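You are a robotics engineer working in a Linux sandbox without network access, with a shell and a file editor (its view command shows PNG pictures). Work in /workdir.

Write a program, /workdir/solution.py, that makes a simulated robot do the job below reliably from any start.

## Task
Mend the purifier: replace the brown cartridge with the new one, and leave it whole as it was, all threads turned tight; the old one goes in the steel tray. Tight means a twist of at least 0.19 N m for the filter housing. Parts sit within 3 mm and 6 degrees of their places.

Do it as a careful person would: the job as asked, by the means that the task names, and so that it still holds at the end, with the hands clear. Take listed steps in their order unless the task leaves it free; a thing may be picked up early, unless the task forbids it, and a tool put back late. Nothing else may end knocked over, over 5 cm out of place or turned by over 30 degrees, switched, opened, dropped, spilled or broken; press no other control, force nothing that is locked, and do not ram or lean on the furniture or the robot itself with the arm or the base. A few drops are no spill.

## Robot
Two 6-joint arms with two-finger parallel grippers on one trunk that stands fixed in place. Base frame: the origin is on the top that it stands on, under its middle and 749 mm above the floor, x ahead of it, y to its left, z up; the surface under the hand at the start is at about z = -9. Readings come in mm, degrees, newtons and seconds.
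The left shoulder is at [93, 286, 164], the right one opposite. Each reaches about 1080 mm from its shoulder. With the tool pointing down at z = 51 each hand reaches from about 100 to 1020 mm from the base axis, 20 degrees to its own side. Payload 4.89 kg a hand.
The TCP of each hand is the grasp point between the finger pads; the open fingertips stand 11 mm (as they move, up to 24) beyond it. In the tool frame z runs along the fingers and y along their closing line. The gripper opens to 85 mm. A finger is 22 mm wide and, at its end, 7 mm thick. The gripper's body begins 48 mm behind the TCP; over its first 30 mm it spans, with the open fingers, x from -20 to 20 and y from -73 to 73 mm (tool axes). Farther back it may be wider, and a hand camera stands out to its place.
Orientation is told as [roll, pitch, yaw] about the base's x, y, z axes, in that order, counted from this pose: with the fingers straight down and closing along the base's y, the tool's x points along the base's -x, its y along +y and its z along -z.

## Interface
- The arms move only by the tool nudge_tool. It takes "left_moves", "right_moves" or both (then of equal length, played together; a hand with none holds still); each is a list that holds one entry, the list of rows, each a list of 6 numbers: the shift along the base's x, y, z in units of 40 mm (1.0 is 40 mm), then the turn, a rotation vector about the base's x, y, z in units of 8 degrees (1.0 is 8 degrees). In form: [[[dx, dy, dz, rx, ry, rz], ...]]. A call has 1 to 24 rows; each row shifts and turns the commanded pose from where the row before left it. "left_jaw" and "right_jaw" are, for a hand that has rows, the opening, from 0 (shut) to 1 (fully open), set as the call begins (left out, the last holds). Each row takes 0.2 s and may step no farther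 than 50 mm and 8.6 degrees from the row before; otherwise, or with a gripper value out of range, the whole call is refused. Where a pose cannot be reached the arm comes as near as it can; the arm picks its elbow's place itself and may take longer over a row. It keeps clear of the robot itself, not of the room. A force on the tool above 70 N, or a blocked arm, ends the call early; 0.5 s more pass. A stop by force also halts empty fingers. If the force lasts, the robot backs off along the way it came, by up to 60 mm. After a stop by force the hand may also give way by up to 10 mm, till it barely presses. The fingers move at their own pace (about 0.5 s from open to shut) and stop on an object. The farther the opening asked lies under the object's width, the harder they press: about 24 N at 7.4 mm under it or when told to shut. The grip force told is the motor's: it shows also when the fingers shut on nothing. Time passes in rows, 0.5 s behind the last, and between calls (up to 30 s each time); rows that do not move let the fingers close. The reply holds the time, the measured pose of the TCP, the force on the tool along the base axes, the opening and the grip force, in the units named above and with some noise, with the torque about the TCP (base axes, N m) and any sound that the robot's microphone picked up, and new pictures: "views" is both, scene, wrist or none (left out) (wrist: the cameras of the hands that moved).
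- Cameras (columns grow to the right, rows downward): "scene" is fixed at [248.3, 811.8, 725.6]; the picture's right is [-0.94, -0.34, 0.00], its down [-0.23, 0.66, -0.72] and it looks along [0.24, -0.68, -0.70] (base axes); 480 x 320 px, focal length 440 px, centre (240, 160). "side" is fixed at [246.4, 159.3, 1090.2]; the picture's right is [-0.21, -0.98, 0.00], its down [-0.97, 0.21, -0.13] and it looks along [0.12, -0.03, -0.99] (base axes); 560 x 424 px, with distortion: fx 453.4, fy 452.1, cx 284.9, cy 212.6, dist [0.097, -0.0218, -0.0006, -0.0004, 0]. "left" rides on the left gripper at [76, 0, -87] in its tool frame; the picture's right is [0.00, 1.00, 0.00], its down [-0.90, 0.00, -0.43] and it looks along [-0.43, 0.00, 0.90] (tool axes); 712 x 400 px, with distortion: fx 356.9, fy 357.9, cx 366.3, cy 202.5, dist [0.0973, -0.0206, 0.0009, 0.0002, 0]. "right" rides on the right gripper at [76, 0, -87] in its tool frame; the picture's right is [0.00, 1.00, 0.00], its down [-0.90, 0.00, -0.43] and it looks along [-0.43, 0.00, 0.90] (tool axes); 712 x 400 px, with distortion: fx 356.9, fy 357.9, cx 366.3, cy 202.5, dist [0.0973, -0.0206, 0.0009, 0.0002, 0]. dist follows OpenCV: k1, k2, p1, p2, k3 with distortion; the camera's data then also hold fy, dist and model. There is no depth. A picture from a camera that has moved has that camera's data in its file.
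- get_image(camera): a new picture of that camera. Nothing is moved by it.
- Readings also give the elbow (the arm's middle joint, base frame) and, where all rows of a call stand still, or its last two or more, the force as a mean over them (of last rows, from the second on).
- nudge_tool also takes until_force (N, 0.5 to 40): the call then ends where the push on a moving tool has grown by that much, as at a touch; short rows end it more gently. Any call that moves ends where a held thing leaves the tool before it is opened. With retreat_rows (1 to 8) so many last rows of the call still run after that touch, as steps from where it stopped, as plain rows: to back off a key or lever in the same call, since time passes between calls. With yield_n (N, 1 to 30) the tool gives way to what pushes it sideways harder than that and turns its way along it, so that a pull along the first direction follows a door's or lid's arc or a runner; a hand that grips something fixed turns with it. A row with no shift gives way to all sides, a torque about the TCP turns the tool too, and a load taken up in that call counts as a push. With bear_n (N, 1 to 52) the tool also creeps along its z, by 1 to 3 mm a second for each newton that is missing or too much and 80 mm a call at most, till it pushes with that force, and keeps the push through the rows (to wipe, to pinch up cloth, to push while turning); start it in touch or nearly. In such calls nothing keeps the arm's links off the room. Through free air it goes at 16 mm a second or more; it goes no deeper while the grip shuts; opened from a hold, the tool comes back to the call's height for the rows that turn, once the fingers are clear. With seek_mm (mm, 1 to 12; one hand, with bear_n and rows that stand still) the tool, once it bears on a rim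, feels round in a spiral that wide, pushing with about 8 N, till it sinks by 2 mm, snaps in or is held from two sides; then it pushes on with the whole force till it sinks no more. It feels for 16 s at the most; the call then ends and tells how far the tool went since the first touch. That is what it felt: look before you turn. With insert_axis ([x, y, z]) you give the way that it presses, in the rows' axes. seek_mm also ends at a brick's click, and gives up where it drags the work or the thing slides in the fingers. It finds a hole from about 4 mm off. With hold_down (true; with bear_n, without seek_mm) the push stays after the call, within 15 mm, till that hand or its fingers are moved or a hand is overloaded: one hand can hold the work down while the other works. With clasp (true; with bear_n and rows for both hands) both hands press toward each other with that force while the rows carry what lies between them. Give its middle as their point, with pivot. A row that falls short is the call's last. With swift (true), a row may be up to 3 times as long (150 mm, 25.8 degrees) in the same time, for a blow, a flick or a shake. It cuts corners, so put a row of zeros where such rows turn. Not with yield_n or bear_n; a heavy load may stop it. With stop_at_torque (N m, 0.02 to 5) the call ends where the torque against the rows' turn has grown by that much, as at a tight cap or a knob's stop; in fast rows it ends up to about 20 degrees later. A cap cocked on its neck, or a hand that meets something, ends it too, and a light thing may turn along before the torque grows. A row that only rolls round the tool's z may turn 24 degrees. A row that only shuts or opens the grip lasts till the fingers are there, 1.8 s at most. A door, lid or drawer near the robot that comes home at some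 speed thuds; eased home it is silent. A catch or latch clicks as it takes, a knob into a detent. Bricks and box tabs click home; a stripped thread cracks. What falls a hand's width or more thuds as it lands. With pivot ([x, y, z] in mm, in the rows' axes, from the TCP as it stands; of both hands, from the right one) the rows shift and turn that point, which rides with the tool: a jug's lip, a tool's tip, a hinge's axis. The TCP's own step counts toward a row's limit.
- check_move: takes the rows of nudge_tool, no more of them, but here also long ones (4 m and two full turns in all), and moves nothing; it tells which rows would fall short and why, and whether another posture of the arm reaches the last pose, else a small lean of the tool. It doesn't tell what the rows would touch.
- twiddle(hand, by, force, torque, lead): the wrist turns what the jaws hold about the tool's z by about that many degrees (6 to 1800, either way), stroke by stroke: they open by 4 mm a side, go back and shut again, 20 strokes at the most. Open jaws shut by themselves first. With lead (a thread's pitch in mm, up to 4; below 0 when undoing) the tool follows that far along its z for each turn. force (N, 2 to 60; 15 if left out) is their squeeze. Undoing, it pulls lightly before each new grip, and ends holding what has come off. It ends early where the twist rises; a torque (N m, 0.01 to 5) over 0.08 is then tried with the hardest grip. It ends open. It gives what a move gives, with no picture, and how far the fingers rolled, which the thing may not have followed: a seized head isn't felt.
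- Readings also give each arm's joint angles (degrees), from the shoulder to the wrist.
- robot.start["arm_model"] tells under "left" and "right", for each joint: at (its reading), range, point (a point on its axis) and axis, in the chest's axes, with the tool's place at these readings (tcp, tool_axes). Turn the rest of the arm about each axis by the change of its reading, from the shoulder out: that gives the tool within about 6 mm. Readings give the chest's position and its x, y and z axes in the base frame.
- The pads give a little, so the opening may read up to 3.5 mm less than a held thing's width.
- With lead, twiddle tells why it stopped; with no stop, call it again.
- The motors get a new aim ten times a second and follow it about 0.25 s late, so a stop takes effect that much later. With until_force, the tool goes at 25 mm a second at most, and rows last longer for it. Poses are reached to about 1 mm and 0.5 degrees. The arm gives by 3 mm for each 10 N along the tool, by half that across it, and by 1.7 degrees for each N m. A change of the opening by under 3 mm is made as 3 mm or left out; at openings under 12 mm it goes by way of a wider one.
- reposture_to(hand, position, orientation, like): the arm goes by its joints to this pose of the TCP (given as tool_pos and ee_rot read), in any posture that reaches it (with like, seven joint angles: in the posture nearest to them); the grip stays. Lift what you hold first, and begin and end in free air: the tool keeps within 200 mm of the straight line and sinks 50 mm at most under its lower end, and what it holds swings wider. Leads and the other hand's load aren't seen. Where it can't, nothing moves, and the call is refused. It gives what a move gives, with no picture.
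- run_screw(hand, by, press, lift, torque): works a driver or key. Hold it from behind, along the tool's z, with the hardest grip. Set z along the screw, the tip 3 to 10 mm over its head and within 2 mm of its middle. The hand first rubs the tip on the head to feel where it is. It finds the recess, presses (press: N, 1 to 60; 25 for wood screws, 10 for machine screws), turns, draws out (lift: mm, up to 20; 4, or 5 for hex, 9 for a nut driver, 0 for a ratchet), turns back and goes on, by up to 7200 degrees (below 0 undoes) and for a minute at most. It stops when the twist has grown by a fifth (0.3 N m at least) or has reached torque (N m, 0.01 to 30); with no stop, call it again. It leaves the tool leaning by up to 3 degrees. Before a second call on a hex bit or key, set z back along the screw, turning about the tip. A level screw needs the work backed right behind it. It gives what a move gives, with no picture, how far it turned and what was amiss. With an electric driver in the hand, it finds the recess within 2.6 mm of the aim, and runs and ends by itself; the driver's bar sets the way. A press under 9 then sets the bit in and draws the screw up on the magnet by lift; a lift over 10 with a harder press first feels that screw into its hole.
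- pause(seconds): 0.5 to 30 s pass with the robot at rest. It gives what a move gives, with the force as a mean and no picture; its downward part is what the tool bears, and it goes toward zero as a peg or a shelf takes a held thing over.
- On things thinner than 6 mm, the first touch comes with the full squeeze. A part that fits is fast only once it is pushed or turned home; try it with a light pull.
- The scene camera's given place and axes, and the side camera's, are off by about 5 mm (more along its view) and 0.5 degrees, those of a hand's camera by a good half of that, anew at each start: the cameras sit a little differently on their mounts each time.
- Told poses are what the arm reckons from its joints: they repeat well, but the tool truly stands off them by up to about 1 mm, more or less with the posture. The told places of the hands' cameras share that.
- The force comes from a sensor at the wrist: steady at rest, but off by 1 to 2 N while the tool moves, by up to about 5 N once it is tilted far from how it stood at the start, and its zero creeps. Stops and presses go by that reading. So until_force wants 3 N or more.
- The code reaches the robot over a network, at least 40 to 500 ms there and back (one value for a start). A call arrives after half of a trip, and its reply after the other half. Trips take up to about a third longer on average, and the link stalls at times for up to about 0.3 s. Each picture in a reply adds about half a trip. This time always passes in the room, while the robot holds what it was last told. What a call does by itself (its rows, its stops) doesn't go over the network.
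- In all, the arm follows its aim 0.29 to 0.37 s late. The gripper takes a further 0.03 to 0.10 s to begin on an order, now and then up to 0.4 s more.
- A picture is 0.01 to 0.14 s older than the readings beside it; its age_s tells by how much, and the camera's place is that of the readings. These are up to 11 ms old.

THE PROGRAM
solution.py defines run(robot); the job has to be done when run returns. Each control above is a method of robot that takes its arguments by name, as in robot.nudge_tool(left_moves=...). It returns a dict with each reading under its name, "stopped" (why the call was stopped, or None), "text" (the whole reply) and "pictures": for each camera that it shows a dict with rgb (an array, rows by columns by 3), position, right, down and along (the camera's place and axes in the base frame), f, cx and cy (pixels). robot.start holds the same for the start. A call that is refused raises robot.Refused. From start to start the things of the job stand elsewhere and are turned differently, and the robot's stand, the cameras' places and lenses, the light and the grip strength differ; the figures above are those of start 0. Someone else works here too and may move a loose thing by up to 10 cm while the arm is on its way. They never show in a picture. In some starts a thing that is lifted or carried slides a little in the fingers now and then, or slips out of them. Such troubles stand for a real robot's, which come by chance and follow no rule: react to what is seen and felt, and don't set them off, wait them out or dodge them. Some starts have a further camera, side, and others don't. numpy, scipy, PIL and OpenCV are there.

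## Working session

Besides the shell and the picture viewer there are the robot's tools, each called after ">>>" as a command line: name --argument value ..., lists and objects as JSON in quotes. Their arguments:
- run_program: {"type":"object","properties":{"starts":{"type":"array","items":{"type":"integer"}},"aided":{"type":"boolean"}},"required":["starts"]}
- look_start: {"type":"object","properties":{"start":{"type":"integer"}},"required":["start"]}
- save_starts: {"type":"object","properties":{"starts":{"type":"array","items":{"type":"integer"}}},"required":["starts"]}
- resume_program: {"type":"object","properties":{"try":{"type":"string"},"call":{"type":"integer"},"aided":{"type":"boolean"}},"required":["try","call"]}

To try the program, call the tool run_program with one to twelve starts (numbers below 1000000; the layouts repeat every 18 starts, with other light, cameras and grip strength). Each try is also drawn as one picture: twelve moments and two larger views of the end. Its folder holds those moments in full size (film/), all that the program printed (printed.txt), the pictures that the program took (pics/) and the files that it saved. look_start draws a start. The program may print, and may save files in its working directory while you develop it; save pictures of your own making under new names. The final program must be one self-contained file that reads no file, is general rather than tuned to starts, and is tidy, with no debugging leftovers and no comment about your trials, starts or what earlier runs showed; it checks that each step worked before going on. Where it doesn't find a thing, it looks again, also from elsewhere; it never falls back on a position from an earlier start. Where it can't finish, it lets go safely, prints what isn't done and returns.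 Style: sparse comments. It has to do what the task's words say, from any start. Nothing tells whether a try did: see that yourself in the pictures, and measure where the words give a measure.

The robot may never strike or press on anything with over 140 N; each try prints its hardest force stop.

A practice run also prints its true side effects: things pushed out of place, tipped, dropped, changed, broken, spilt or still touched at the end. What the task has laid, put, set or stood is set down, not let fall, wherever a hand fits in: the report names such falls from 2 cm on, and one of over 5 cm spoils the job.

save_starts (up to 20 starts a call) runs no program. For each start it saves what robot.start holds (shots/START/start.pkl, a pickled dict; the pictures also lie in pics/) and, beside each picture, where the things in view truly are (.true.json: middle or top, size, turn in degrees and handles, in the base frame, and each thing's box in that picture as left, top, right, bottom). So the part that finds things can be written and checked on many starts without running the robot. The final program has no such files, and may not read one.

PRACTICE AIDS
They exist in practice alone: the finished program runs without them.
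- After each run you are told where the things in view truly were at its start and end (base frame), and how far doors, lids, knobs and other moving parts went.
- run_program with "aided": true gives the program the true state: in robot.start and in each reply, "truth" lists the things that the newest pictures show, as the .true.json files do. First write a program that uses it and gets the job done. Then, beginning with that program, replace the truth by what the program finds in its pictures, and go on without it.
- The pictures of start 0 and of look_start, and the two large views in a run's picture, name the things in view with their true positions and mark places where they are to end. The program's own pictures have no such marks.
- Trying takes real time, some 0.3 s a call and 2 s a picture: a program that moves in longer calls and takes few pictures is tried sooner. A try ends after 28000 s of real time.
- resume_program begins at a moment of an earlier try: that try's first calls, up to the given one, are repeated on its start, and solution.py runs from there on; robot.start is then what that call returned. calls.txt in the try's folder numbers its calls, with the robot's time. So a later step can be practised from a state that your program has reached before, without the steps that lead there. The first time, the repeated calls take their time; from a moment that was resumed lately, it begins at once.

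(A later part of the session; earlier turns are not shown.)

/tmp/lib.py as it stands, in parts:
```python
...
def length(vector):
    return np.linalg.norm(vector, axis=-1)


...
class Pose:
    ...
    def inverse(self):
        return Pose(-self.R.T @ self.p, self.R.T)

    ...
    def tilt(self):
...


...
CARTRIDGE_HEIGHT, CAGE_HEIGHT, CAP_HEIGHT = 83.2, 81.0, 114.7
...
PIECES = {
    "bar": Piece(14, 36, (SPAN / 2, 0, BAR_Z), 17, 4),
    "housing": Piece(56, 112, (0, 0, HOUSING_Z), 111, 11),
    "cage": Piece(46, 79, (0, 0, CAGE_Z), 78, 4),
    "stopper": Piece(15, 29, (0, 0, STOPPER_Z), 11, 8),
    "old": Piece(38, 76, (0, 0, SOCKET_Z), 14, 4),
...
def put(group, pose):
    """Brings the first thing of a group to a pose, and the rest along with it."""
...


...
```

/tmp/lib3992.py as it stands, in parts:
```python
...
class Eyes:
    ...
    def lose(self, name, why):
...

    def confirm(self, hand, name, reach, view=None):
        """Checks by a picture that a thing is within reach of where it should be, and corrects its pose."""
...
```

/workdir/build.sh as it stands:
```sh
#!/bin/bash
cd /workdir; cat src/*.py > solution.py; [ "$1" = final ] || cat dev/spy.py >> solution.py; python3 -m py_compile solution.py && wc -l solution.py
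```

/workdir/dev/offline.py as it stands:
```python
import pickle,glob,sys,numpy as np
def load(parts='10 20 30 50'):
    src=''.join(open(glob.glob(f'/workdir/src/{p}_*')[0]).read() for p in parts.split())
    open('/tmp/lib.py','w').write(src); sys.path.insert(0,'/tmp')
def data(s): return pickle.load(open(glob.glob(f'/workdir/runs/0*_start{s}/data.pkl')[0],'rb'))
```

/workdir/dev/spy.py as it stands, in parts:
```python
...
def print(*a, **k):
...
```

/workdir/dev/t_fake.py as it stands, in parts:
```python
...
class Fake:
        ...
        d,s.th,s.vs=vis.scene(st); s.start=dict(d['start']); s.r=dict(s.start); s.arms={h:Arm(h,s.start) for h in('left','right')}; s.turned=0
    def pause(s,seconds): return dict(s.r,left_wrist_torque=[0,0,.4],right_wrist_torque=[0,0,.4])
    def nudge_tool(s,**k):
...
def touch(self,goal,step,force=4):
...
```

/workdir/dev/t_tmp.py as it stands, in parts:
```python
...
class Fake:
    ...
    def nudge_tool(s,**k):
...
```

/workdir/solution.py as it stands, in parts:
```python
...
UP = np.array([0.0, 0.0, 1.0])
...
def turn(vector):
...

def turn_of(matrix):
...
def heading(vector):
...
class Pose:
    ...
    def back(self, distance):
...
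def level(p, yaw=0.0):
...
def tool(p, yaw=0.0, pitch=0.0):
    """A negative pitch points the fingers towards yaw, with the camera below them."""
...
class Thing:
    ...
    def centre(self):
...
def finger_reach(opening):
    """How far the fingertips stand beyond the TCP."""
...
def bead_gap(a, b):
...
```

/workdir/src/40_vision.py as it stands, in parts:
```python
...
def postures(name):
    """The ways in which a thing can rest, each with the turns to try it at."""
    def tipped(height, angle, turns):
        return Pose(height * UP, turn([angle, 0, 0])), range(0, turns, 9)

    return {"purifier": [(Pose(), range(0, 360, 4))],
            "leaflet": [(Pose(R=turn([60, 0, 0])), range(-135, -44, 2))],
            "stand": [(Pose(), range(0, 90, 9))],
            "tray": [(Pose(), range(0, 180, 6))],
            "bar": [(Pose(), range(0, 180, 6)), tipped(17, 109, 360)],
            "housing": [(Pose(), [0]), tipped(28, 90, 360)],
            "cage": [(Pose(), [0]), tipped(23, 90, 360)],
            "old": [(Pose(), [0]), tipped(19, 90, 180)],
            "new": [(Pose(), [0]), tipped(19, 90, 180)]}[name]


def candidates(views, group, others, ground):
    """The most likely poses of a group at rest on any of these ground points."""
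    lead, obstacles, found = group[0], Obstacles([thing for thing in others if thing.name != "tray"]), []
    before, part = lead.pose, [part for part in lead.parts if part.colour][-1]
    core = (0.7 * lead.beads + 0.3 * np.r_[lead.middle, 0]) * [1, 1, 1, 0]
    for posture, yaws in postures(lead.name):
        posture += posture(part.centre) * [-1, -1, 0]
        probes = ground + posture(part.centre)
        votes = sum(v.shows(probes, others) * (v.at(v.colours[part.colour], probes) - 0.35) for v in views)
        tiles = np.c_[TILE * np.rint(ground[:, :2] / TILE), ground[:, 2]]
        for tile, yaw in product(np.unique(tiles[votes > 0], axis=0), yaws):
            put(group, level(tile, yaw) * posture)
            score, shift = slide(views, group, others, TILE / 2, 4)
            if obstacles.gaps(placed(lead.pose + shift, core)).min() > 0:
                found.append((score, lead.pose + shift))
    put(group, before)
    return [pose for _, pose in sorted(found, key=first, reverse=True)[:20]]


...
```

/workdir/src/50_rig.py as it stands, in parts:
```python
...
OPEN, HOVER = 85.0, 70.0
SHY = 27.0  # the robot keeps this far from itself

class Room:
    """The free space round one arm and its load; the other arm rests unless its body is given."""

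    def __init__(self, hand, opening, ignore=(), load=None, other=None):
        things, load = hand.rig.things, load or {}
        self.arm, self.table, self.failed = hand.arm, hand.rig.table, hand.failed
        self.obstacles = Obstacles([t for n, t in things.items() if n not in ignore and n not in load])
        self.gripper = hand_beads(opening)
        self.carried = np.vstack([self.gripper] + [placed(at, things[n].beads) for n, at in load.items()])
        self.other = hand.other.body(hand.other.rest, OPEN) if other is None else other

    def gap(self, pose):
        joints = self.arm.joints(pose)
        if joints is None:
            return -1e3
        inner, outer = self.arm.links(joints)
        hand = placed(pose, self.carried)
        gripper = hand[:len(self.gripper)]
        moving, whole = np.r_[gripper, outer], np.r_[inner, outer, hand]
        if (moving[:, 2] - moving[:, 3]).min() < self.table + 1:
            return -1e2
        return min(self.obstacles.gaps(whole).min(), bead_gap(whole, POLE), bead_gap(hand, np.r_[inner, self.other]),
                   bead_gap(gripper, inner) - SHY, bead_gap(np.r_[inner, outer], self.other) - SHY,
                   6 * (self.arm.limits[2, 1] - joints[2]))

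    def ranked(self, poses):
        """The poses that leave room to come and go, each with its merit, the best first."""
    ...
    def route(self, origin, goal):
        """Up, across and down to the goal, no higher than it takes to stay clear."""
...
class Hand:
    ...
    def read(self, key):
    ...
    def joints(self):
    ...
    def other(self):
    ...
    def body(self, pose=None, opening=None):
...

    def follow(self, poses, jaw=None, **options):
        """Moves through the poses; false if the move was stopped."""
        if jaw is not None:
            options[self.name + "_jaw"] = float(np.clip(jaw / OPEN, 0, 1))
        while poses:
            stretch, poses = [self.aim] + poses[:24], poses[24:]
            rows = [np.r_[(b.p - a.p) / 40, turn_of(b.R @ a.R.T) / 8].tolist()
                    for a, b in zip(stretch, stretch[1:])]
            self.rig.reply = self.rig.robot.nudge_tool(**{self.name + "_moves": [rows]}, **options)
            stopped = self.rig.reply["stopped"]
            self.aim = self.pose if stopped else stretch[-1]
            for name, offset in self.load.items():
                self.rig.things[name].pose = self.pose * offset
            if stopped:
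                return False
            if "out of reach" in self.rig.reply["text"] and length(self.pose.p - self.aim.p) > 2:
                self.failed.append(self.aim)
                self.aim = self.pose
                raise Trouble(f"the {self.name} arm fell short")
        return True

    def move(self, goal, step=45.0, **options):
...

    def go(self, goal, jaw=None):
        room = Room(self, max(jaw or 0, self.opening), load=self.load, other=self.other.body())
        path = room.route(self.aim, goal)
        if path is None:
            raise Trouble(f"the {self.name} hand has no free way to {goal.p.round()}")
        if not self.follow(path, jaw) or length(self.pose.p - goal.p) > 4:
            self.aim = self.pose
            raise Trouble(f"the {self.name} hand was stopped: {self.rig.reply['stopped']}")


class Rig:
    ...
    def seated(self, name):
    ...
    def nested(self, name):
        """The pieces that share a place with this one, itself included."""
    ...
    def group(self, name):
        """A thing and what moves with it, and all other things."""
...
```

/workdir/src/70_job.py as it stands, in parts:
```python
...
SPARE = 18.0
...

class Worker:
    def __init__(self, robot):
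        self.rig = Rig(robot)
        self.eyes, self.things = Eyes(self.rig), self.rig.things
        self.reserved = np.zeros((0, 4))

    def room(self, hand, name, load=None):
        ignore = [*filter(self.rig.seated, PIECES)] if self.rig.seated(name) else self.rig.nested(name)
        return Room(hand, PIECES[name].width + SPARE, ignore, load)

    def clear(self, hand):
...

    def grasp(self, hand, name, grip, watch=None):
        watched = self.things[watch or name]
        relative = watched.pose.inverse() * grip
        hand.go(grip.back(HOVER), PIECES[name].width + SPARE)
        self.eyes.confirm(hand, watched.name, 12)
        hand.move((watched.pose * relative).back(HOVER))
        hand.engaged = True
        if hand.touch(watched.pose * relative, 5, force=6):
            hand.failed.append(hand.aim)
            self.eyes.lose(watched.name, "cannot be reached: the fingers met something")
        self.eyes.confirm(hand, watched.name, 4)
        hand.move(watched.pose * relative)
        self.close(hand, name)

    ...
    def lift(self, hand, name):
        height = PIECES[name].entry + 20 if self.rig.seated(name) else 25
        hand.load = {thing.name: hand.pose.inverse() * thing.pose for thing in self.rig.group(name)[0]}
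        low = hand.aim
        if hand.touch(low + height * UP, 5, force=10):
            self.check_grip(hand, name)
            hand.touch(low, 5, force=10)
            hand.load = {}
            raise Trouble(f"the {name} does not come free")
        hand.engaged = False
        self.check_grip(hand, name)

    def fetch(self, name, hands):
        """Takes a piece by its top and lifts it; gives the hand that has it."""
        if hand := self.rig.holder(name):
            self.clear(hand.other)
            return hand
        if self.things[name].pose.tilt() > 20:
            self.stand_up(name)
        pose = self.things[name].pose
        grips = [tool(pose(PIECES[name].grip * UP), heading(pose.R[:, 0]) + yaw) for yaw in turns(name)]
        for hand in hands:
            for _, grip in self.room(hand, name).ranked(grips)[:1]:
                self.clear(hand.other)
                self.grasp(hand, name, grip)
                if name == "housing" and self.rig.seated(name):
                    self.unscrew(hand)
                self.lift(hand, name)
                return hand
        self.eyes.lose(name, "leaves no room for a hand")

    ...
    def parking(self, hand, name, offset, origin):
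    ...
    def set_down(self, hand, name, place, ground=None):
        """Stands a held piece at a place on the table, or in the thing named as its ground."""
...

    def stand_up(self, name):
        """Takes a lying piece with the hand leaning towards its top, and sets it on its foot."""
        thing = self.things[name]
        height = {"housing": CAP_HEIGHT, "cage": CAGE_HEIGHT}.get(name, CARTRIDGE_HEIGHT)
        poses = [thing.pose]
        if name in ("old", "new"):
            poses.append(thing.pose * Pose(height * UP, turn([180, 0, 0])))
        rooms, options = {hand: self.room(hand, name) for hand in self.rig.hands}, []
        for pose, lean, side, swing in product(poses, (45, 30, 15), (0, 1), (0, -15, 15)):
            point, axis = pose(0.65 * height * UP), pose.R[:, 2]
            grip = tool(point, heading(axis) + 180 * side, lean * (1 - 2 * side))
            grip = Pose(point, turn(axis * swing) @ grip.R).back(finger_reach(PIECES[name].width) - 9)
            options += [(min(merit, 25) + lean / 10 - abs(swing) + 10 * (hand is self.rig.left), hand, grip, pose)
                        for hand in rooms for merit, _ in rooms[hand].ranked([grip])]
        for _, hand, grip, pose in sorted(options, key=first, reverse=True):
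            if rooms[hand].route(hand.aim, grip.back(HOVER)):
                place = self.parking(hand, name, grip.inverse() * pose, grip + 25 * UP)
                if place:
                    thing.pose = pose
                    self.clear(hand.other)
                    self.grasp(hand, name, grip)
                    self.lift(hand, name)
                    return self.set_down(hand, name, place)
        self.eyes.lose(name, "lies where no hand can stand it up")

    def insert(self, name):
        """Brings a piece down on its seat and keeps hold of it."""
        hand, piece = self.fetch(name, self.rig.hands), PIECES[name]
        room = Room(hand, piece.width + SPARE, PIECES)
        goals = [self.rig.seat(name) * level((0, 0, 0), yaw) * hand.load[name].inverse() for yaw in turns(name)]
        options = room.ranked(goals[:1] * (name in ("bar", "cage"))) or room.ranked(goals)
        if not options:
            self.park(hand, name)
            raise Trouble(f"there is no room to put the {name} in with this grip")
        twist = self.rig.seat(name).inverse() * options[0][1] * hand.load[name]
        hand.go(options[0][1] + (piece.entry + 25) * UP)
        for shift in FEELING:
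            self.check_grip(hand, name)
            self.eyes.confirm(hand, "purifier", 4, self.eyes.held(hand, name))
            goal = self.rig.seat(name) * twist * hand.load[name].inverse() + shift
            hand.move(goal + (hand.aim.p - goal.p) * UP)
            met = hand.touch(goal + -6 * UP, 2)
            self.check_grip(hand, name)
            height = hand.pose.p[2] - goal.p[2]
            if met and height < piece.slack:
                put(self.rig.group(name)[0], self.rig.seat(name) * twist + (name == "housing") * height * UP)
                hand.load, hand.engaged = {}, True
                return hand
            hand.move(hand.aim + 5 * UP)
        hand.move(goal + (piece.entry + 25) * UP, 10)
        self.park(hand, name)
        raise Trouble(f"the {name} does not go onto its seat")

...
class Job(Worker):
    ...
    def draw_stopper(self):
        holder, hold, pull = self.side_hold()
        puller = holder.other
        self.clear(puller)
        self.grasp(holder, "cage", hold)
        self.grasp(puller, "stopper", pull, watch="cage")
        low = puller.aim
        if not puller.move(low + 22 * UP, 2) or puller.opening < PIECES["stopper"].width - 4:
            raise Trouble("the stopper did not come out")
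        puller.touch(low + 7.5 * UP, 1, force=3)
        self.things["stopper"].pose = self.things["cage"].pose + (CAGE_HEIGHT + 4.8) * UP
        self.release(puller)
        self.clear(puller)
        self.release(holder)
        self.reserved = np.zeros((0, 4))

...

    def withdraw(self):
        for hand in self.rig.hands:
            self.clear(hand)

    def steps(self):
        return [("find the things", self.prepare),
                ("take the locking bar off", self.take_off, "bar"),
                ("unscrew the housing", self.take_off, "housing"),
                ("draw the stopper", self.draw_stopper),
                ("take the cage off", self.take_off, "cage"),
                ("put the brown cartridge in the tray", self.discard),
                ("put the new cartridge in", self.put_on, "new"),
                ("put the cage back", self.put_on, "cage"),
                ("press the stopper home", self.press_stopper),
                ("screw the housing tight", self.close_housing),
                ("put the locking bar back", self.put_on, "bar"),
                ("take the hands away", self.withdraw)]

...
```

>>> save_starts --starts '[78,96,114,132,150,168,186,204,81,99,117,135,153,171,73,91,109,127,145,163]'

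```text
shots/78: start.pkl, pics/000_scene.true.json, pics/000_right.true.json, pics/000_left.true.json, pics/000_side.true.json
shots/96: start.pkl, pics/000_scene.true.json, pics/000_right.true.json, pics/000_left.true.json, pics/000_side.true.json
shots/114: start.pkl, pics/000_scene.true.json, pics/000_right.true.json, pics/000_left.true.json, pics/000_side.true.json
shots/132: start.pkl, pics/000_scene.true.json, pics/000_right.true.json, pics/000_left.true.json, pics/000_side.true.json
shots/150: start.pkl, pics/000_scene.true.json, pics/000_right.true.json, pics/000_left.true.json, pics/000_side.true.json
shots/168: start.pkl, pics/000_scene.true.json, pics/000_right.true.json, pics/000_left.true.json, pics/000_side.true.json
shots/186: start.pkl, pics/000_scene.true.json, pics/000_right.true.json, pics/000_left.true.json, pics/000_side.true.json
shots/204: start.pkl, pics/000_scene.true.json, pics/000_right.true.json, pics/000_left.true.json, pics/000_side.true.json
shots/81: start.pkl, pics/000_scene.true.json, pics/000_right.true.json, pics/000_left.true.json, pics/000_side.true.json
shots/99: start.pkl, pics/000_scene.true.json, pics/000_right.true.json, pics/000_left.true.json, pics/000_side.true.json
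shots/117: start.pkl, pics/000_scene.true.json, pics/000_right.true.json, pics/000_left.true.json, pics/000_side.true.json
shots/135: start.pkl, pics/000_scene.true.json, pics/000_right.true.json, pics/000_left.true.json, pics/000_side.true.json
shots/153: start.pkl, pics/000_scene.true.json, pics/000_right.true.json, pics/000_left.true.json, pics/000_side.true.json
shots/171: start.pkl, pics/000_scene.true.json, pics/000_right.true.json, pics/000_left.true.json, pics/000_side.true.json
shots/73: start.pkl, pics/000_scene.true.json, pics/000_right.true.json, pics/000_left.true.json, pics/000_side.true.json
shots/91: start.pkl, pics/000_scene.true.json, pics/000_right.true.json, pics/000_left.true.json, pics/000_side.true.json
shots/109: start.pkl, pics/000_scene.true.json, pics/000_right.true.json, pics/000_left.true.json, pics/000_side.true.json
shots/127: start.pkl, pics/000_scene.true.json, pics/000_right.true.json, pics/000_left.true.json, pics/000_side.true.json
shots/145: start.pkl, pics/000_scene.true.json, pics/000_right.true.json, pics/000_left.true.json, pics/000_side.true.json
shots/163: start.pkl, pics/000_scene.true.json, pics/000_right.true.json, pics/000_left.true.json, pics/000_side.true.json
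```

>>> save_starts --starts '[89,107,125,143,76,94,112,130,80,98,116,134,75,93,111,83,101,86,104,122]'

```text
shots/89: start.pkl, pics/000_scene.true.json, pics/000_right.true.json, pics/000_left.true.json, pics/000_side.true.json
shots/107: start.pkl, pics/000_scene.true.json, pics/000_right.true.json, pics/000_left.true.json, pics/000_side.true.json
shots/125: start.pkl, pics/000_scene.true.json, pics/000_right.true.json, pics/000_left.true.json, pics/000_side.true.json
shots/143: start.pkl, pics/000_scene.true.json, pics/000_right.true.json, pics/000_left.true.json, pics/000_side.true.json
shots/76: start.pkl, pics/000_scene.true.json, pics/000_right.true.json, pics/000_left.true.json, pics/000_side.true.json
shots/94: start.pkl, pics/000_scene.true.json, pics/000_right.true.json, pics/000_left.true.json, pics/000_side.true.json
shots/112: start.pkl, pics/000_scene.true.json, pics/000_right.true.json, pics/000_left.true.json, pics/000_side.true.json
shots/130: start.pkl, pics/000_scene.true.json, pics/000_right.true.json, pics/000_left.true.json, pics/000_side.true.json
shots/80: start.pkl, pics/000_scene.true.json, pics/000_right.true.json, pics/000_left.true.json, pics/000_side.true.json
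shots/98: start.pkl, pics/000_scene.true.json, pics/000_right.true.json, pics/000_left.true.json, pics/000_side.true.json
shots/116: start.pkl, pics/000_scene.true.json, pics/000_right.true.json, pics/000_left.true.json, pics/000_side.true.json
shots/134: start.pkl, pics/000_scene.true.json, pics/000_right.true.json, pics/000_left.true.json, pics/000_side.true.json
shots/75: start.pkl, pics/000_scene.true.json, pics/000_right.true.json, pics/000_left.true.json, pics/000_side.true.json
shots/93: start.pkl, pics/000_scene.true.json, pics/000_right.true.json, pics/000_left.true.json, pics/000_side.true.json
shots/111: start.pkl, pics/000_scene.true.json, pics/000_right.true.json, pics/000_left.true.json, pics/000_side.true.json
shots/83: start.pkl, pics/000_scene.true.json, pics/000_right.true.json, pics/000_left.true.json, pics/000_side.true.json
shots/101: start.pkl, pics/000_scene.true.json, pics/000_right.true.json, pics/000_left.true.json, pics/000_side.true.json
shots/86: start.pkl, pics/000_scene.true.json, pics/000_right.true.json, pics/000_left.true.json, pics/000_side.true.json
shots/104: start.pkl, pics/000_scene.true.json, pics/000_right.true.json, pics/000_left.true.json, pics/000_side.true.json
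shots/122: start.pkl, pics/000_scene.true.json, pics/000_right.true.json, pics/000_left.true.json, pics/000_side.true.json
```

>>> save_starts --starts '[72,90,74,92,77,95,113,82,100,118,84,102,120,85,103,87,105,88,106,124]'

```text
shots/72: start.pkl, pics/000_scene.true.json, pics/000_right.true.json, pics/000_left.true.json, pics/000_side.true.json
shots/90: start.pkl, pics/000_scene.true.json, pics/000_right.true.json, pics/000_left.true.json, pics/000_side.true.json
shots/74: start.pkl, pics/000_scene.true.json, pics/000_right.true.json, pics/000_left.true.json, pics/000_side.true.json
shots/92: start.pkl, pics/000_scene.true.json, pics/000_right.true.json, pics/000_left.true.json, pics/000_side.true.json
shots/77: start.pkl, pics/000_scene.true.json, pics/000_right.true.json, pics/000_left.true.json, pics/000_side.true.json
shots/95: start.pkl, pics/000_scene.true.json, pics/000_right.true.json, pics/000_left.true.json, pics/000_side.true.json
shots/113: start.pkl, pics/000_scene.true.json, pics/000_right.true.json, pics/000_left.true.json, pics/000_side.true.json
shots/82: start.pkl, pics/000_scene.true.json, pics/000_right.true.json, pics/000_left.true.json, pics/000_side.true.json
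shots/100: start.pkl, pics/000_scene.true.json, pics/000_right.true.json, pics/000_left.true.json, pics/000_side.true.json
shots/118: start.pkl, pics/000_scene.true.json, pics/000_right.true.json, pics/000_left.true.json, pics/000_side.true.json
shots/84: start.pkl, pics/000_scene.true.json, pics/000_right.true.json, pics/000_left.true.json, pics/000_side.true.json
shots/102: start.pkl, pics/000_scene.true.json, pics/000_right.true.json, pics/000_left.true.json, pics/000_side.true.json
shots/120: start.pkl, pics/000_scene.true.json, pics/000_right.true.json, pics/000_left.true.json, pics/000_side.true.json
shots/85: start.pkl, pics/000_scene.true.json, pics/000_right.true.json, pics/000_left.true.json, pics/000_side.true.json
shots/103: start.pkl, pics/000_scene.true.json, pics/000_right.true.json, pics/000_left.true.json, pics/000_side.true.json
shots/87: start.pkl, pics/000_scene.true.json, pics/000_right.true.json, pics/000_left.true.json, pics/000_side.true.json
shots/105: start.pkl, pics/000_scene.true.json, pics/000_right.true.json, pics/000_left.true.json, pics/000_side.true.json
shots/88: start.pkl, pics/000_scene.true.json, pics/000_right.true.json, pics/000_left.true.json, pics/000_side.true.json
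shots/106: start.pkl, pics/000_scene.true.json, pics/000_right.true.json, pics/000_left.true.json, pics/000_side.true.json
shots/124: start.pkl, pics/000_scene.true.json, pics/000_right.true.json, pics/000_left.true.json, pics/000_side.true.json
```

```bash
cd /workdir && cat > dev/news.py <<'E'
import json,glob,pickle,os
def truths(s):
    T={}
    for f in glob.glob(f'/workdir/shots/{s}/pics/*.true.json'):
        j=json.load(open(f)); j=j['things'] if isinstance(j,dict) else j
        for t in j: T[t['name']]=t
    return T
STARTS=sorted((int(s) for s in os.listdir('/workdir/shots') if os.path.exists(f'/workdir/shots/{s}/start.pkl')),key=lambda s:(s%18,s))
if __name__=='__main__':
  for L in range(18):
    if L==7: continue
    o=[]
    for s in STARTS:
        if s%18==L:
            t=truths(s).get('new cartridge'); o.append('%d:%s'%(s,'?' if not t else '%d,%d,%d'%(t['centre'][0],t['centre'][1],t['centre'][2]-truths(s)['purifier base']['foot_top_z'][0])+('' if t['tilt']==0 else '/%d/%d'%(t['yaw'],t['tilt']))))
    print(L,'  '.join(o))
E
python3 dev/news.py
```

```text
0 0:382,400,53  72:382,400,53  90:382,400,54
1 1:298,413,19/128/90  73:298,413,18/128/90  91:298,413,18/128/90  109:298,413,19/128/90  127:298,413,18/128/90  145:298,413,18/128/90  163:298,413,19/128/90
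2 2:371,389,54  74:371,389,53  92:371,389,53
3 3:358,367,18/42/90  75:358,367,19/42/90  93:358,367,18/42/90  111:358,367,18/42/90
4 4:268,454,19/-18/90  76:268,454,19/-18/90  94:268,454,19/-18/90  112:268,454,19/-18/90  130:268,454,19/-18/90
5 5:358,315,53  77:358,315,54  95:358,315,53  113:358,315,53
6 6:198,248,19/131/90  78:198,248,18/131/90  96:198,248,19/131/90  114:198,248,19/131/90  132:198,248,18/131/90  150:198,248,19/131/90  168:198,248,18/131/90  186:198,248,18/131/90  204:198,248,19/131/90
8 8:534,291,18/-108/90  80:534,291,18/-108/90  98:534,291,18/-108/90  116:534,291,19/-108/90  134:534,291,18/-108/90
9 9:259,297,19/-58/90  81:259,297,19/-58/90  99:259,297,19/-58/90  117:259,297,19/-58/90  135:259,297,19/-58/90  153:259,297,19/-58/90  171:259,297,19/-58/90
10 10:354,390,53  82:354,390,53  100:354,390,54  118:354,390,54
11 11:381,482,19/-33/90  83:381,482,19/-33/90  101:381,482,19/-33/90
12 12:381,368,53  84:381,368,54  102:381,368,53  120:381,368,53
13 13:383,255,54  85:383,255,53  103:383,254,53
14 14:468,353,18/-126/90  86:468,353,18/-126/90  104:468,353,19/-126/90  122:468,353,18/-126/90
15 15:403,270,54  87:403,270,53  105:403,270,53
16 16:356,434,53  88:356,434,54  106:356,434,54  124:356,434,53
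17 17:215,534,19/-125/90  89:215,534,18/-125/90  107:215,534,18/-125/90  125:215,534,18/-125/90  143:215,534,18/-125/90
```

```bash
cd /workdir && grep -B6 -A8 "left the tool" runs/017_start37/log.txt | cut -c1-170; for r in 36 37 44; do echo $r; grep -A30 "STEP put the locking bar back" runs/017_start$r/log.txt | grep -E "purifier|touch" | cut -c1-120; done; python3 - <<'E'
import pickle,glob
for r in (36,37,44):
    o=[]
    for f in sorted(glob.glob(f'/workdir/runs/017_start{r}/v*.pkl')):
        d=pickle.load(open(f,'rb')); y=[(t['name'][-4:],t['yaw']) for t in d['truth'] if t['name'] in('guard cage','locking bar')]
        if not o or y!=o[-1][1]: o.append((f[-7:-4],y))
    print(r,' '.join(a+':'+','.join('%s%d'%(n[1],y) for n,y in b) for a,b in o))
E
```

```text
 326.4   touch set_down [-0.5  0.3 12.9] [ 0.9 -0.3  0.3] True
 330.2  confirm v28 l old 0.84 [-0.1 -0.1  0. ] err [ 0.1 -0.9  0. ] 
 330.2 STEP put the new cartridge in
 340.4  confirm v29 l new 0.84 [ 0.3  0.7 -0.1] err [0.6 0.5 1.4] 
 346.2  confirm v30 l new 0.70 [ 0.3 -0.3 -0. ] err [ 1.1 -0.   1.4] 
 348.5   close new 36.8 38.6 [ 2.2 -1.   0.2] 
 358.1   TEXT stopped in row 8 (left hand): the held thing left the tool; the commanded pose is now the measured one
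 358.1 PRINT Trying to put the new cartridge in: the left hand was stopped: stopped in row 8 (left hand): the held thing left the tool; the commanded pose is now the meas
 378.1  search new 0.82 [341.5 405.8  -5.5] tilt 0 err [ 0.5 -0.2  1. ]  9s
 394.5  confirm v36 l new 0.81 [-0.3  0.3  0. ] err [0.2 0.1 1. ] 
 400.1  confirm v37 l new 0.84 [ 0.  -0.4 -0.2] err [ 0.2 -0.3  0.8] 
 402.4   close new 37.7 38.9 [ 0.3 -0.3  0.2] 
 408.9  held v38 new 0.79 [-1.3 -0.5 76.3] [0.9 0.2] open 37.7 err [0.3 0.1 0.7] 0.9s
 408.9  confirm v38 l purifier 0.75 [-0.5  2.   0. ] err [0.4 0.7 1.6] 
 415.9   touch insert [ 0.5 -0.9  6. ] [ 0.4 -0.5  0.1] True
 419.6  confirm v39 l new 0.80 [ 0.6 -0.8 -0. ] err [ 0.5 -0.1  0.5] 
36
 530.2  confirm v43 l purifier 0.77 [ 0.4 -0.1 -0.1] err [ 0.1 -0.1  1.2] 
 537.6   touch insert [ 0.6 -0.6  5.9] [-0.2 -0.2  1.1] True
 544.6 PRINT The cartridge is replaced and the purifier is closed.
37
 598.6  confirm v50 l purifier 0.79 [ 0.3  0.9 -0. ] err [0.6 0.5 1.6] 
 606.0   touch insert [ 0.2 -0.5  7.5] [ 0.5 -1.   0.2] True
 615.0 PRINT The cartridge is replaced and the purifier is closed.
44
 695.8  confirm v53 l purifier 0.87 [ 1.6  0.9 -0. ] err [1.1 1.5 0.4] 
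 701.5   touch insert [ 0.  -0.  19.9] [-0.7  0.6  0.1] True
 703.9  confirm v54 l purifier 0.88 [-0.1  0.1 -0. ] err [1.  1.6 0.4] 
 707.0   touch insert [ 0.3  0.4 23.5] [0.8 0.3 1.2] True
 709.4  confirm v55 l purifier 0.88 [-0.1  0.  -0. ] err [0.8 1.6 0.4] 
 712.9   touch insert [-0.4 -0.5 21.6] [-0.6  0.3  0.5] True
 715.3  confirm v56 l purifier 0.85 [ 0.2 -0.1 -0. ] err [1.  1.6 0.4] 
 718.9   touch insert [-0.1 -0.7 19.6] [-0.5  0.1  0.7] True
 721.2  confirm v57 l purifier 0.88 [-0.2 -0.1  0. ] err [0.9 1.5 0.4] 
 725.9   touch insert [-0.4  0.   6.7] [0.2 0.1 2.3] True
 736.2 PRINT The cartridge is replaced and the purifier is closed.
36 001:a-135,a-135,b-135 011:a-135,a-135,b-180 015:a-120,a-135,b-180 019:a-121,a-135,b-180 023:a-135,a-135,b-180 035:a-120,a-135,b-180 043:a-120,a-135,b-135
37 001:a-90,a-90,b-90 011:a-90,a-90,b-30 015:a-88,a-90,b-30 023:a-28,a-90,b-30 042:a-87,a-90,b-30 043:a-84,a-90,b-30 050:a-84,a-90,b-90
44 001:a-139,a-139,b-139 011:a-139,a-139,b180 015:a-132,a-138,b180 023:a-143,a-138,b180 039:a-132,a-138,b180 040:a-131,a-138,b180 044:a-131,a-139,b180 045:a-131,a-139,b178 053:a-131,a-139,b42 054:a-131,a-139,b41 055:a-131,a-139,b42 057:a-131,a-139,b41 058:a-131,a-139,b42
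```

```bash
cd /workdir && python3 - <<'E'
def sub(f,a,b):
    s=open(f).read(); assert s.count(a)==1,(f,a,s.count(a)); open(f,'w').write(s.replace(a,b))
R='src/50_rig.py'; J='src/70_job.py'
sub(R,"SHY = 27.0  # the robot keeps this far from itself","SHY = 27.0  # nearer to itself than this, the robot may refuse to go")
sub(R,"""load=None, other=None):
        things, load = hand.rig.things, load or {}
        self.arm, self.table, self.failed = hand.arm, hand.rig.table, hand.failed
""","""load=None, other=None, shy=SHY):
        things, load = hand.rig.things, load or {}
        self.arm, self.table, self.failed, self.shy = hand.arm, hand.rig.table, hand.failed, shy
""")
sub(R,"""                   bead_gap(gripper, inner) - SHY, bead_gap(np.r_[inner, outer], self.other) - SHY,
                   6 * (self.arm.limits[2, 1] - joints[2]))""","""                   bead_gap(gripper, np.r_[inner, self.other[:-len(gripper)]]) - self.shy,
                   bead_gap(np.r_[inner, outer], self.other) - SHY, 6 * (self.arm.limits[2, 1] - joints[2]))""")
sub(R,'''    def follow(self, poses, jaw=None, **options):
        """Moves through the poses; false if the move was stopped."""
        if jaw is not None:
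            options[self.name + "_jaw"] = float(np.clip(jaw / OPEN, 0, 1))
        while poses:
            stretch, poses = [self.aim] + poses[:24], poses[24:]
            rows = [np.r_[(b.p - a.p) / 40, turn_of(b.R @ a.R.T) / 8].tolist()
                    for a, b in zip(stretch, stretch[1:])]
            self.rig.reply = self.rig.robot.nudge_tool(**{self.name + "_moves": [rows]}, **options)
''','''    def order(self, poses, jaw):
        rows = [[*(b.p - a.p) / 40, *turn_of(b.R @ a.R.T) / 8] for a, b in zip([self.aim] + poses, poses)]
        order = {self.name + "_moves": [np.array(rows).tolist()]}
        if jaw is not None:
            order[self.name + "_jaw"] = float(np.clip(jaw / OPEN, 0, 1))
        return order

    def allows(self, poses, jaw):
        """Whether the robot would let the arm through these poses."""
        poses = poses[::-1][::len(poses) // 24 + 1][::-1]
        return "short" not in self.rig.robot.check_move(**self.order(poses, jaw))["text"]

    def follow(self, poses, jaw=None, **options):
        """Moves through the poses; false if the move was stopped."""
        while poses:
            stretch, poses = poses[:24], poses[24:]
            self.rig.reply = self.rig.robot.nudge_tool(**self.order(stretch, jaw), **options)
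''')
E
cat src/*.py > solution.py; python3 - <<'E'
import pickle,numpy as np
d=pickle.load(open('/workdir/runs/017_start43/v009.pkl','rb'))
T={n:(p['p'].tolist(),p['R'].tolist()) for n,p in d['things'].items()}
open('/workdir/solution.py','a').write('''
T=%r
def run(robot):
    j=Job(robot); j.rig.table=%r
    for n,(p,R) in T.items(): j.things[n]=Thing(n,Pose(p,R))
    j.withdraw(); z=j.things['new'].centre[2]
    for c,yaw,jaw,actual in [((186,459),29,56,85),((186,459),29,56,56),((186,459),29,85,56),((188,475),23,56,56),((196,480),16,56,56),((176,473),28,56,56),((168,460),28,56,56),((160,454),28,56,56),((160,454),28,46,46)]:
        for h in j.rig.hands: h.jaw(actual)
        P=level((*c,z),yaw)*Pose(R=turn([90,0,0]))*Pose((0,0,-41.5)); j.things['new'].pose=P; o=[]; n=0
        for hand in j.rig.hands:
            room=Room(hand,min(jaw,56),['new'],shy=0)
            for e,s,lean,side,swing in product((0,1),(.65,.9),(70,60,45,30,15),(0,1),(-12,0,12)):
                pose=P*Pose(83*UP,turn([180,0,0])) if e else P
                point,axis=pose(s*83*UP),pose.R[:,2]
                grip=tool(point,heading(axis)+180*side,lean*(1-2*side)); grip=Pose(point,turn(axis*swing)@grip.R).back(finger_reach(38)-9)
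                for m,_ in room.ranked([grip]):
                    path=room.route(hand.aim,grip.back(HOVER)); n+=1
                    if path and hand.allows(path+[grip],jaw):
                        o.append('%%s%%d/%%s/%%d/%%d/%%d:%%d%%s'%%(hand.name[0],e,s,lean,side,swing,m,''.join('+' if hand.allows(path[::-3][::-1]+[grip,grip+u*UP,grip.back(70)+u*UP],38) else '-' for u in (12,25))))
        print(c,jaw,actual,n,' '.join(o))
'''%(T,float(d['table'])))
E
```

```text
(no output)
```

>>> run_program --starts '[43]' --aided true

```text
start 43: the program ran to its end; ended at 88 s after 201 calls; force stops 0; side effects: none; picture: runs/023_start43/film.png
truly, at the start (base frame, mm): purifier base middle [251.0, 51.0, 84.0], turned -69.0 degrees; new cartridge middle [176.0, 473.0, 10.0], turned 28.0 degrees; carbon block middle [258.0, 33.0, 77.0], turned -69.0 degrees; guard cage middle [224.0, 121.0, 81.0], turned -69.0 degrees; guard cage middle [258.0, 33.0, 81.0], turned -69.0 degrees; locking bar middle [241.0, 77.0, 155.0], turned -69.0 degrees; filter housing middle [224.0, 121.0, 90.0], turned -69.0 degrees; filter housing middle [258.0, 33.0, 90.0], turned -69.0 degrees; brown cartridge middle [224.0, 121.0, 77.0], turned -69.0 degrees; scrap top [256.0, -213.0, -4.0], turned -42.0 degrees; purifier leaflet middle [492.0, 202.0, 124.0], turned -76.0 degrees
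truly, at the end (base frame, mm): purifier base middle [251.0, 51.0, 84.0], turned -69.0 degrees; new cartridge middle [176.0, 473.0, 10.0], turned 28.0 degrees; carbon block middle [258.0, 33.0, 77.0], turned -69.0 degrees; guard cage middle [224.0, 121.0, 81.0], turned -69.0 degrees; guard cage middle [258.0, 33.0, 81.0], turned -69.0 degrees; locking bar middle [241.0, 77.0, 155.0], turned -69.0 degrees; filter housing middle [224.0, 121.0, 90.0], turned -69.0 degrees; filter housing middle [258.0, 33.0, 90.0], turned -69.0 degrees; brown cartridge middle [224.0, 121.0, 77.0], turned -69.0 degrees; scrap top [256.0, -213.0, -4.0], turned -42.0 degrees; purifier leaflet middle [492.0, 202.0, 124.0], turned -76.0 degrees
(186, 459) 56 85 20 l0/0.9/70/0/-12:1++ l0/0.9/60/0/-12:3++ l0/0.9/60/0/0:2+- l0/0.9/45/0/-12:6-- l0/0.9/45/0/0:5-- l0/0.9/45/1/-12:4-- l0/0.9/45/1/0:3+- r0/0.9/45/0/-12:4-- r0/0.9/45/1/-12:6--
(186, 459) 56 56 20 l0/0.65/70/0/-12:2-- l0/0.65/60/0/-12:10-- l0/0.65/60/0/0:8-- l0/0.9/70/0/-12:1++ l0/0.9/60/0/-12:3++ l0/0.9/60/0/0:2++ l0/0.9/45/0/-12:6++ l0/0.9/45/0/0:5++ l0/0.9/45/1/-12:4++ l0/0.9/45/1/0:3++ r0/0.9/45/0/-12:4++ r0/0.9/45/1/-12:6++
(186, 459) 85 56 20 l0/0.65/70/0/-12:2-- l0/0.65/60/0/-12:10-- l0/0.65/60/0/0:8-- l0/0.9/70/0/-12:1++ l0/0.9/60/0/-12:3++ l0/0.9/60/0/0:2++ l0/0.9/45/0/-12:6++ l0/0.9/45/0/0:5++ l0/0.9/45/1/-12:4++ l0/0.9/45/1/0:3++ r0/0.9/45/0/-12:4++ r0/0.9/45/1/-12:6++
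(188, 475) 56 56 15 l0/0.65/70/0/-12:2-- l0/0.9/70/0/-12:1++ l0/0.9/60/0/-12:10++ l0/0.9/60/0/0:7+- l0/0.9/45/0/-12:9++ l0/0.9/45/1/-12:0++ r0/0.9/45/0/-12:2++ r0/0.9/45/1/-12:2++
(196, 480) 56 56 13 l0/0.9/60/0/-12:10++ l0/0.9/60/0/0:8++ l1/0.9/45/0/12:6++ l1/0.9/45/1/12:2++ l1/0.9/30/1/12:12++
(176, 473) 56 56 12 l0/0.9/60/0/-12:6-- l0/0.9/60/0/0:7--
(168, 460) 56 56 11 l0/0.9/60/0/0:6--
(160, 454) 56 56 3 
(160, 454) 46 46 3 l0/0.9/60/0/0:6--
```

```bash
cd /workdir && cat > dev/sub.py <<'E'
def sub(f,a,b):
    import glob; f=glob.glob('/workdir/src/%s_*'%f)[0]
    s=open(f).read(); assert s.count(a)==1,(f,a,s.count(a)); open(f,'w').write(s.replace(a,b))
E
cd dev && python3 - <<'E'
from sub import sub
sub(50,'''    def order(self, poses, jaw):
        rows = [[*(b.p - a.p) / 40, *turn_of(b.R @ a.R.T) / 8] for a, b in zip([self.aim] + poses, poses)]
        order = {self.name + "_moves": [np.array(rows).tolist()]}
        if jaw is not None:
            order[self.name + "_jaw"] = float(np.clip(jaw / OPEN, 0, 1))
        return order

    def allows(self, poses, jaw):
        """Whether the robot would let the arm through these poses."""
        poses = poses[::-1][::len(poses) // 24 + 1][::-1]
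        return "short" not in self.rig.robot.check_move(**self.order(poses, jaw))["text"]
''','''    def rows(self, poses):
        rows = [np.r_[(b.p - a.p) / 40, turn_of(b.R @ a.R.T) / 8].tolist() for a, b in zip([self.aim] + poses, poses)]
        return {self.name + "_moves": [rows]}

    def allows(self, poses):
        """Whether the robot would let the arm through these poses, with the fingers as they are."""
        poses = poses[::-1][::len(poses) // 24 + 1][::-1]
        return "short" not in self.rig.robot.check_move(**self.rows(poses))["text"]
''')
sub(50,'''        while poses:
            stretch, poses = poses[:24], poses[24:]
            self.rig.reply = self.rig.robot.nudge_tool(**self.order(stretch, jaw), **options)
''','''        if jaw is not None:
            options[self.name + "_jaw"] = float(np.clip(jaw / OPEN, 0, 1))
        while poses:
            stretch, poses = poses[:24], poses[24:]
            self.rig.reply = self.rig.robot.nudge_tool(**self.rows(stretch), **options)
''')
sub(50,'''    def go(self, goal, jaw=None):
        room = Room(self, max(jaw or 0, self.opening), load=self.load, other=self.other.body())''','''    def go(self, goal, jaw=None, shy=SHY):
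        room = Room(self, max(jaw or 0, self.opening), load=self.load, other=self.other.body(), shy=shy)''')
sub(70,'''    def room(self, hand, name, load=None):
        ignore = [*filter(self.rig.seated, PIECES)] if self.rig.seated(name) else self.rig.nested(name)
        return Room(hand, PIECES[name].width + SPARE, ignore, load)
''','''    def room(self, hand, name, load=None, spare=SPARE, shy=SHY):
        ignore = [*filter(self.rig.seated, PIECES)] if self.rig.seated(name) else self.rig.nested(name)
        return Room(hand, PIECES[name].width + spare, ignore, load, shy=shy)
''')
sub(70,'''    def grasp(self, hand, name, grip, watch=None):
        watched = self.things[watch or name]
        relative = watched.pose.inverse() * grip
        hand.go(grip.back(HOVER), PIECES[name].width + SPARE)
''','''    def withdraw(self):
        for hand in self.rig.hands:
            self.clear(hand)

    def grasp(self, hand, name, grip, watch=None, spare=SPARE, shy=SHY):
        watched = self.things[watch or name]
        relative = watched.pose.inverse() * grip
        hand.go(grip.back(HOVER), PIECES[name].width + spare, shy)
''')
sub(70,'''        self.eyes.confirm(hand, watched.name, 4)
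        hand.move(watched.pose * relative)
''','''        if not watch:
            self.eyes.confirm(hand, name, 4)
            hand.move(watched.pose * relative)
''')
sub(70,'''    def withdraw(self):
        for hand in self.rig.hands:
            self.clear(hand)

    def steps(self):
        return [("find the things", self.prepare),
''','''    def steps(self):
        return [("find the things", self.prepare),
                ("stand the new cartridge up", self.stand_up, "new"),
''')
sub(70,'''self.grasp(holder, "cage", hold)''','''self.grasp(holder, "cage", hold, watch="cage")''')
sub(70,"if hand.touch(low + height * UP, 5, force=10):","if hand.touch(low.back(HOVER * length(low.R[:2, 2])) + height * UP, 5, force=10):")
sub(70,'''        if self.things[name].pose.tilt() > 20:
            self.stand_up(name)
''','''        self.stand_up(name)
''')
s=open('/workdir/src/70_job.py').read()
a=s.index("    def stand_up(self"); b=s.index("    def insert(self")
sub(70,s[a:b],'''    def stand_up(self, name):
        """Takes a lying piece with the hand leaning towards its top, and sets it on its foot."""
        thing, tight, options = self.things[name], {"spare": 9, "shy": 0}, []
        if thing.pose.tilt() < 20:
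            return
        rooms = {hand: self.room(hand, name, **tight) for hand in self.rig.hands}
        for hand, (cost, pose, grip) in product(rooms, leaning_grips(thing)):
            options += [(min(merit, 25) - cost + 10 * (hand is self.rig.left), hand, grip, pose)
                        for merit, _ in rooms[hand].ranked([grip])]
        self.withdraw()
        for hand in rooms:
            hand.jaw(PIECES[name].width + tight["spare"])
        for _, hand, grip, pose in sorted(options, key=first, reverse=True):
            path = rooms[hand].route(hand.aim, grip.back(HOVER))
            if path and hand.allows(path + [grip]):
                if place := self.parking(hand, name, grip.inverse() * pose, path[-1]):
                    put(self.rig.group(name)[0], pose)
                    self.grasp(hand, name, grip, **tight)
                    self.lift(hand, name)
                    return self.set_down(hand, name, place)
        self.eyes.lose(name, "lies where no hand can stand it up")

''')
sub(70,'''class Worker:
''','''def leaning_grips(thing):
    """Grips across a lying piece, each with its cost and with the piece's pose, top towards the hand."""
    height = {"housing": CAP_HEIGHT, "cage": CAGE_HEIGHT}.get(thing.name, CARTRIDGE_HEIGHT)
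    poses = [thing.pose]
    if thing.name in ("old", "new"):
        poses.append(thing.pose * Pose(height * UP, turn([180, 0, 0])))
    for pose, share, lean, side, swing in product(poses, (0.65, 0.9), (60, 45, 30, 15), (0, 1), (0, -12, 12)):
        point, axis = pose(share * height * UP), pose.R[:, 2]
        grip = tool(point, heading(axis) + 180 * side, lean * (1 - 2 * side))
        grip = Pose(point, turn(axis * swing) @ grip.R).back(finger_reach(PIECES[thing.name].width) - 9)
        yield 20 * share + abs(lean - 45) / 10 + abs(swing), pose, grip


class Worker:
''')
sub(40,'"bar": [(Pose(), range(0, 180, 6))','"bar": [(Pose(), range(-90, 90, 6))')
sub(40,"put(group, level(tile, yaw) * posture)","put(group, level(tile, heading(before.R[:, 0]) + yaw) * posture)")
E
sed -i 's/    def pause(s,seconds)/    def check_move(s,**k): return dict(text="")\n    def pause(s,seconds)/' t_fake.py; nproc; (for i in 18 21 24 27 30 33; do python3 t_fake.py $i $((i+1)) $((i+2)) & done; wait) | sort -n; cd ..; ./build.sh
```

```text
2
0 268 13.6  l bar [220 190]  l housing [380 -40]  l cage [310 280]  l old [ 281 -192] ok 
1 302 13.6  l new [460 290]  l bar [370 440]  l housing [ 210 -100]  l cage [350 300]  l old [ 312 -238] ok 
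2 256 10.5  l bar [130  80]  l housing [400 180]  l cage [340 270]  l old [ 347 -154] ok 
3 309 17.2  l new [400  90]  l bar [130 150]  l housing [400 180]  l cage [410 450]  l old [ 398 -145] ok 
4 293 11.4  l new [200  90]  l bar [470 230]  l housing [140  10]  l cage [260 200]  l old [ 270 -304] ok 
5 260 9.3  l bar [380  80]  l housing [140 130]  l cage [380 220]  l old [ 229 -173] ok 
6 42 13.1  l new [140  50] Trying to stand the new cartridge up: the left hand has no free way to [132.  55. 129.] Trying to stand the new cartridge up: the left hand has no free way to [480. 420. 400.] Trying to stand the new cartridge up: the left hand has no free way to [480. 420. 400.] Trying to stand the new cartridge up: the left hand has no free way to [480. 420. 400.] Trying to stand the new cartridge up: the left hand has no free way to [480. 420. 400.]  l new [440 170] Not done: stand the new cartridge up, take the locking bar off, unscrew the housing, draw the stopper, take the cage off, put the brown cartridge in the tray, put the new cartridge in, put the cage back, press the stopper home, screw the housing tight, put the locking bar back, take the hands away 
7 282 12.9  l new [150 -40]  l bar [360  90]  l housing [ 410 -100]  l cage [300 260]  l old [ 256 -213] ok 
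8 303 11.8  l new [270 250]  l bar [380   0]  l housing [320 340]  l cage [580 340]  l old [ 271 -215] ok 
9 300 16.2  l new [330  20]  l bar [380  90]  l housing [270 -50]  l cage [330 270]  l old [ 301 -197] ok 
10 258 12.2  l bar [170 120]  l housing [200 -30]  l cage [410 270]  l old [ 387 -152] ok 
11 286 10.5  l new [330  30]  l bar [270 -50]  l housing [460 350]  l cage [330 280]  l old [ 278 -211] ok 
12 262 13.6  l bar [140 100]  l housing [410 120]  l cage [390 210]  l old [ 362 -151] ok 
13 273 11.2  l bar [350 -90]  l housing [140 100]  l cage [390 100]  l old [ 269 -337] ok 
14 314 11.6  l new [220 170]  l bar [140 110]  l housing [270 250]  l cage [420 250]  l old [ 263 -206] ok 
15 265 11.4  l bar [250 160]  l housing [ 350 -100]  l cage [310 290]  r old [ 193 -229] ok 
16 11 3.8 Trying to find the things: there is no room to hold the cage Trying to find the things: there is no room to hold the cage Trying to find the things: there is no room to hold the cage Trying to find the things: there is no room to hold the cage Trying to find the things: there is no room to hold the cage Not done: find the things, stand the new cartridge up, take the locking bar off, unscrew the housing, draw the stopper, take the cage off, put the brown cartridge in the tray, put the new cartridge in, put the cage back, press the stopper home, screw the housing tight, put the locking bar back, take the hands away 
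17 12 4.0 Trying to find the things: there is no room to hold the cage Trying to find the things: there is no room to hold the cage Trying to find the things: there is no room to hold the cage Trying to find the things: there is no room to hold the cage Trying to find the things: there is no room to hold the cage Not done: find the things, stand the new cartridge up, take the locking bar off, unscrew the housing, draw the stopper, take the cage off, put the brown cartridge in the tray, put the new cartridge in, put the cage back, press the stopper home, screw the housing tight, put the locking bar back, take the hands away 
1377 solution.py
```

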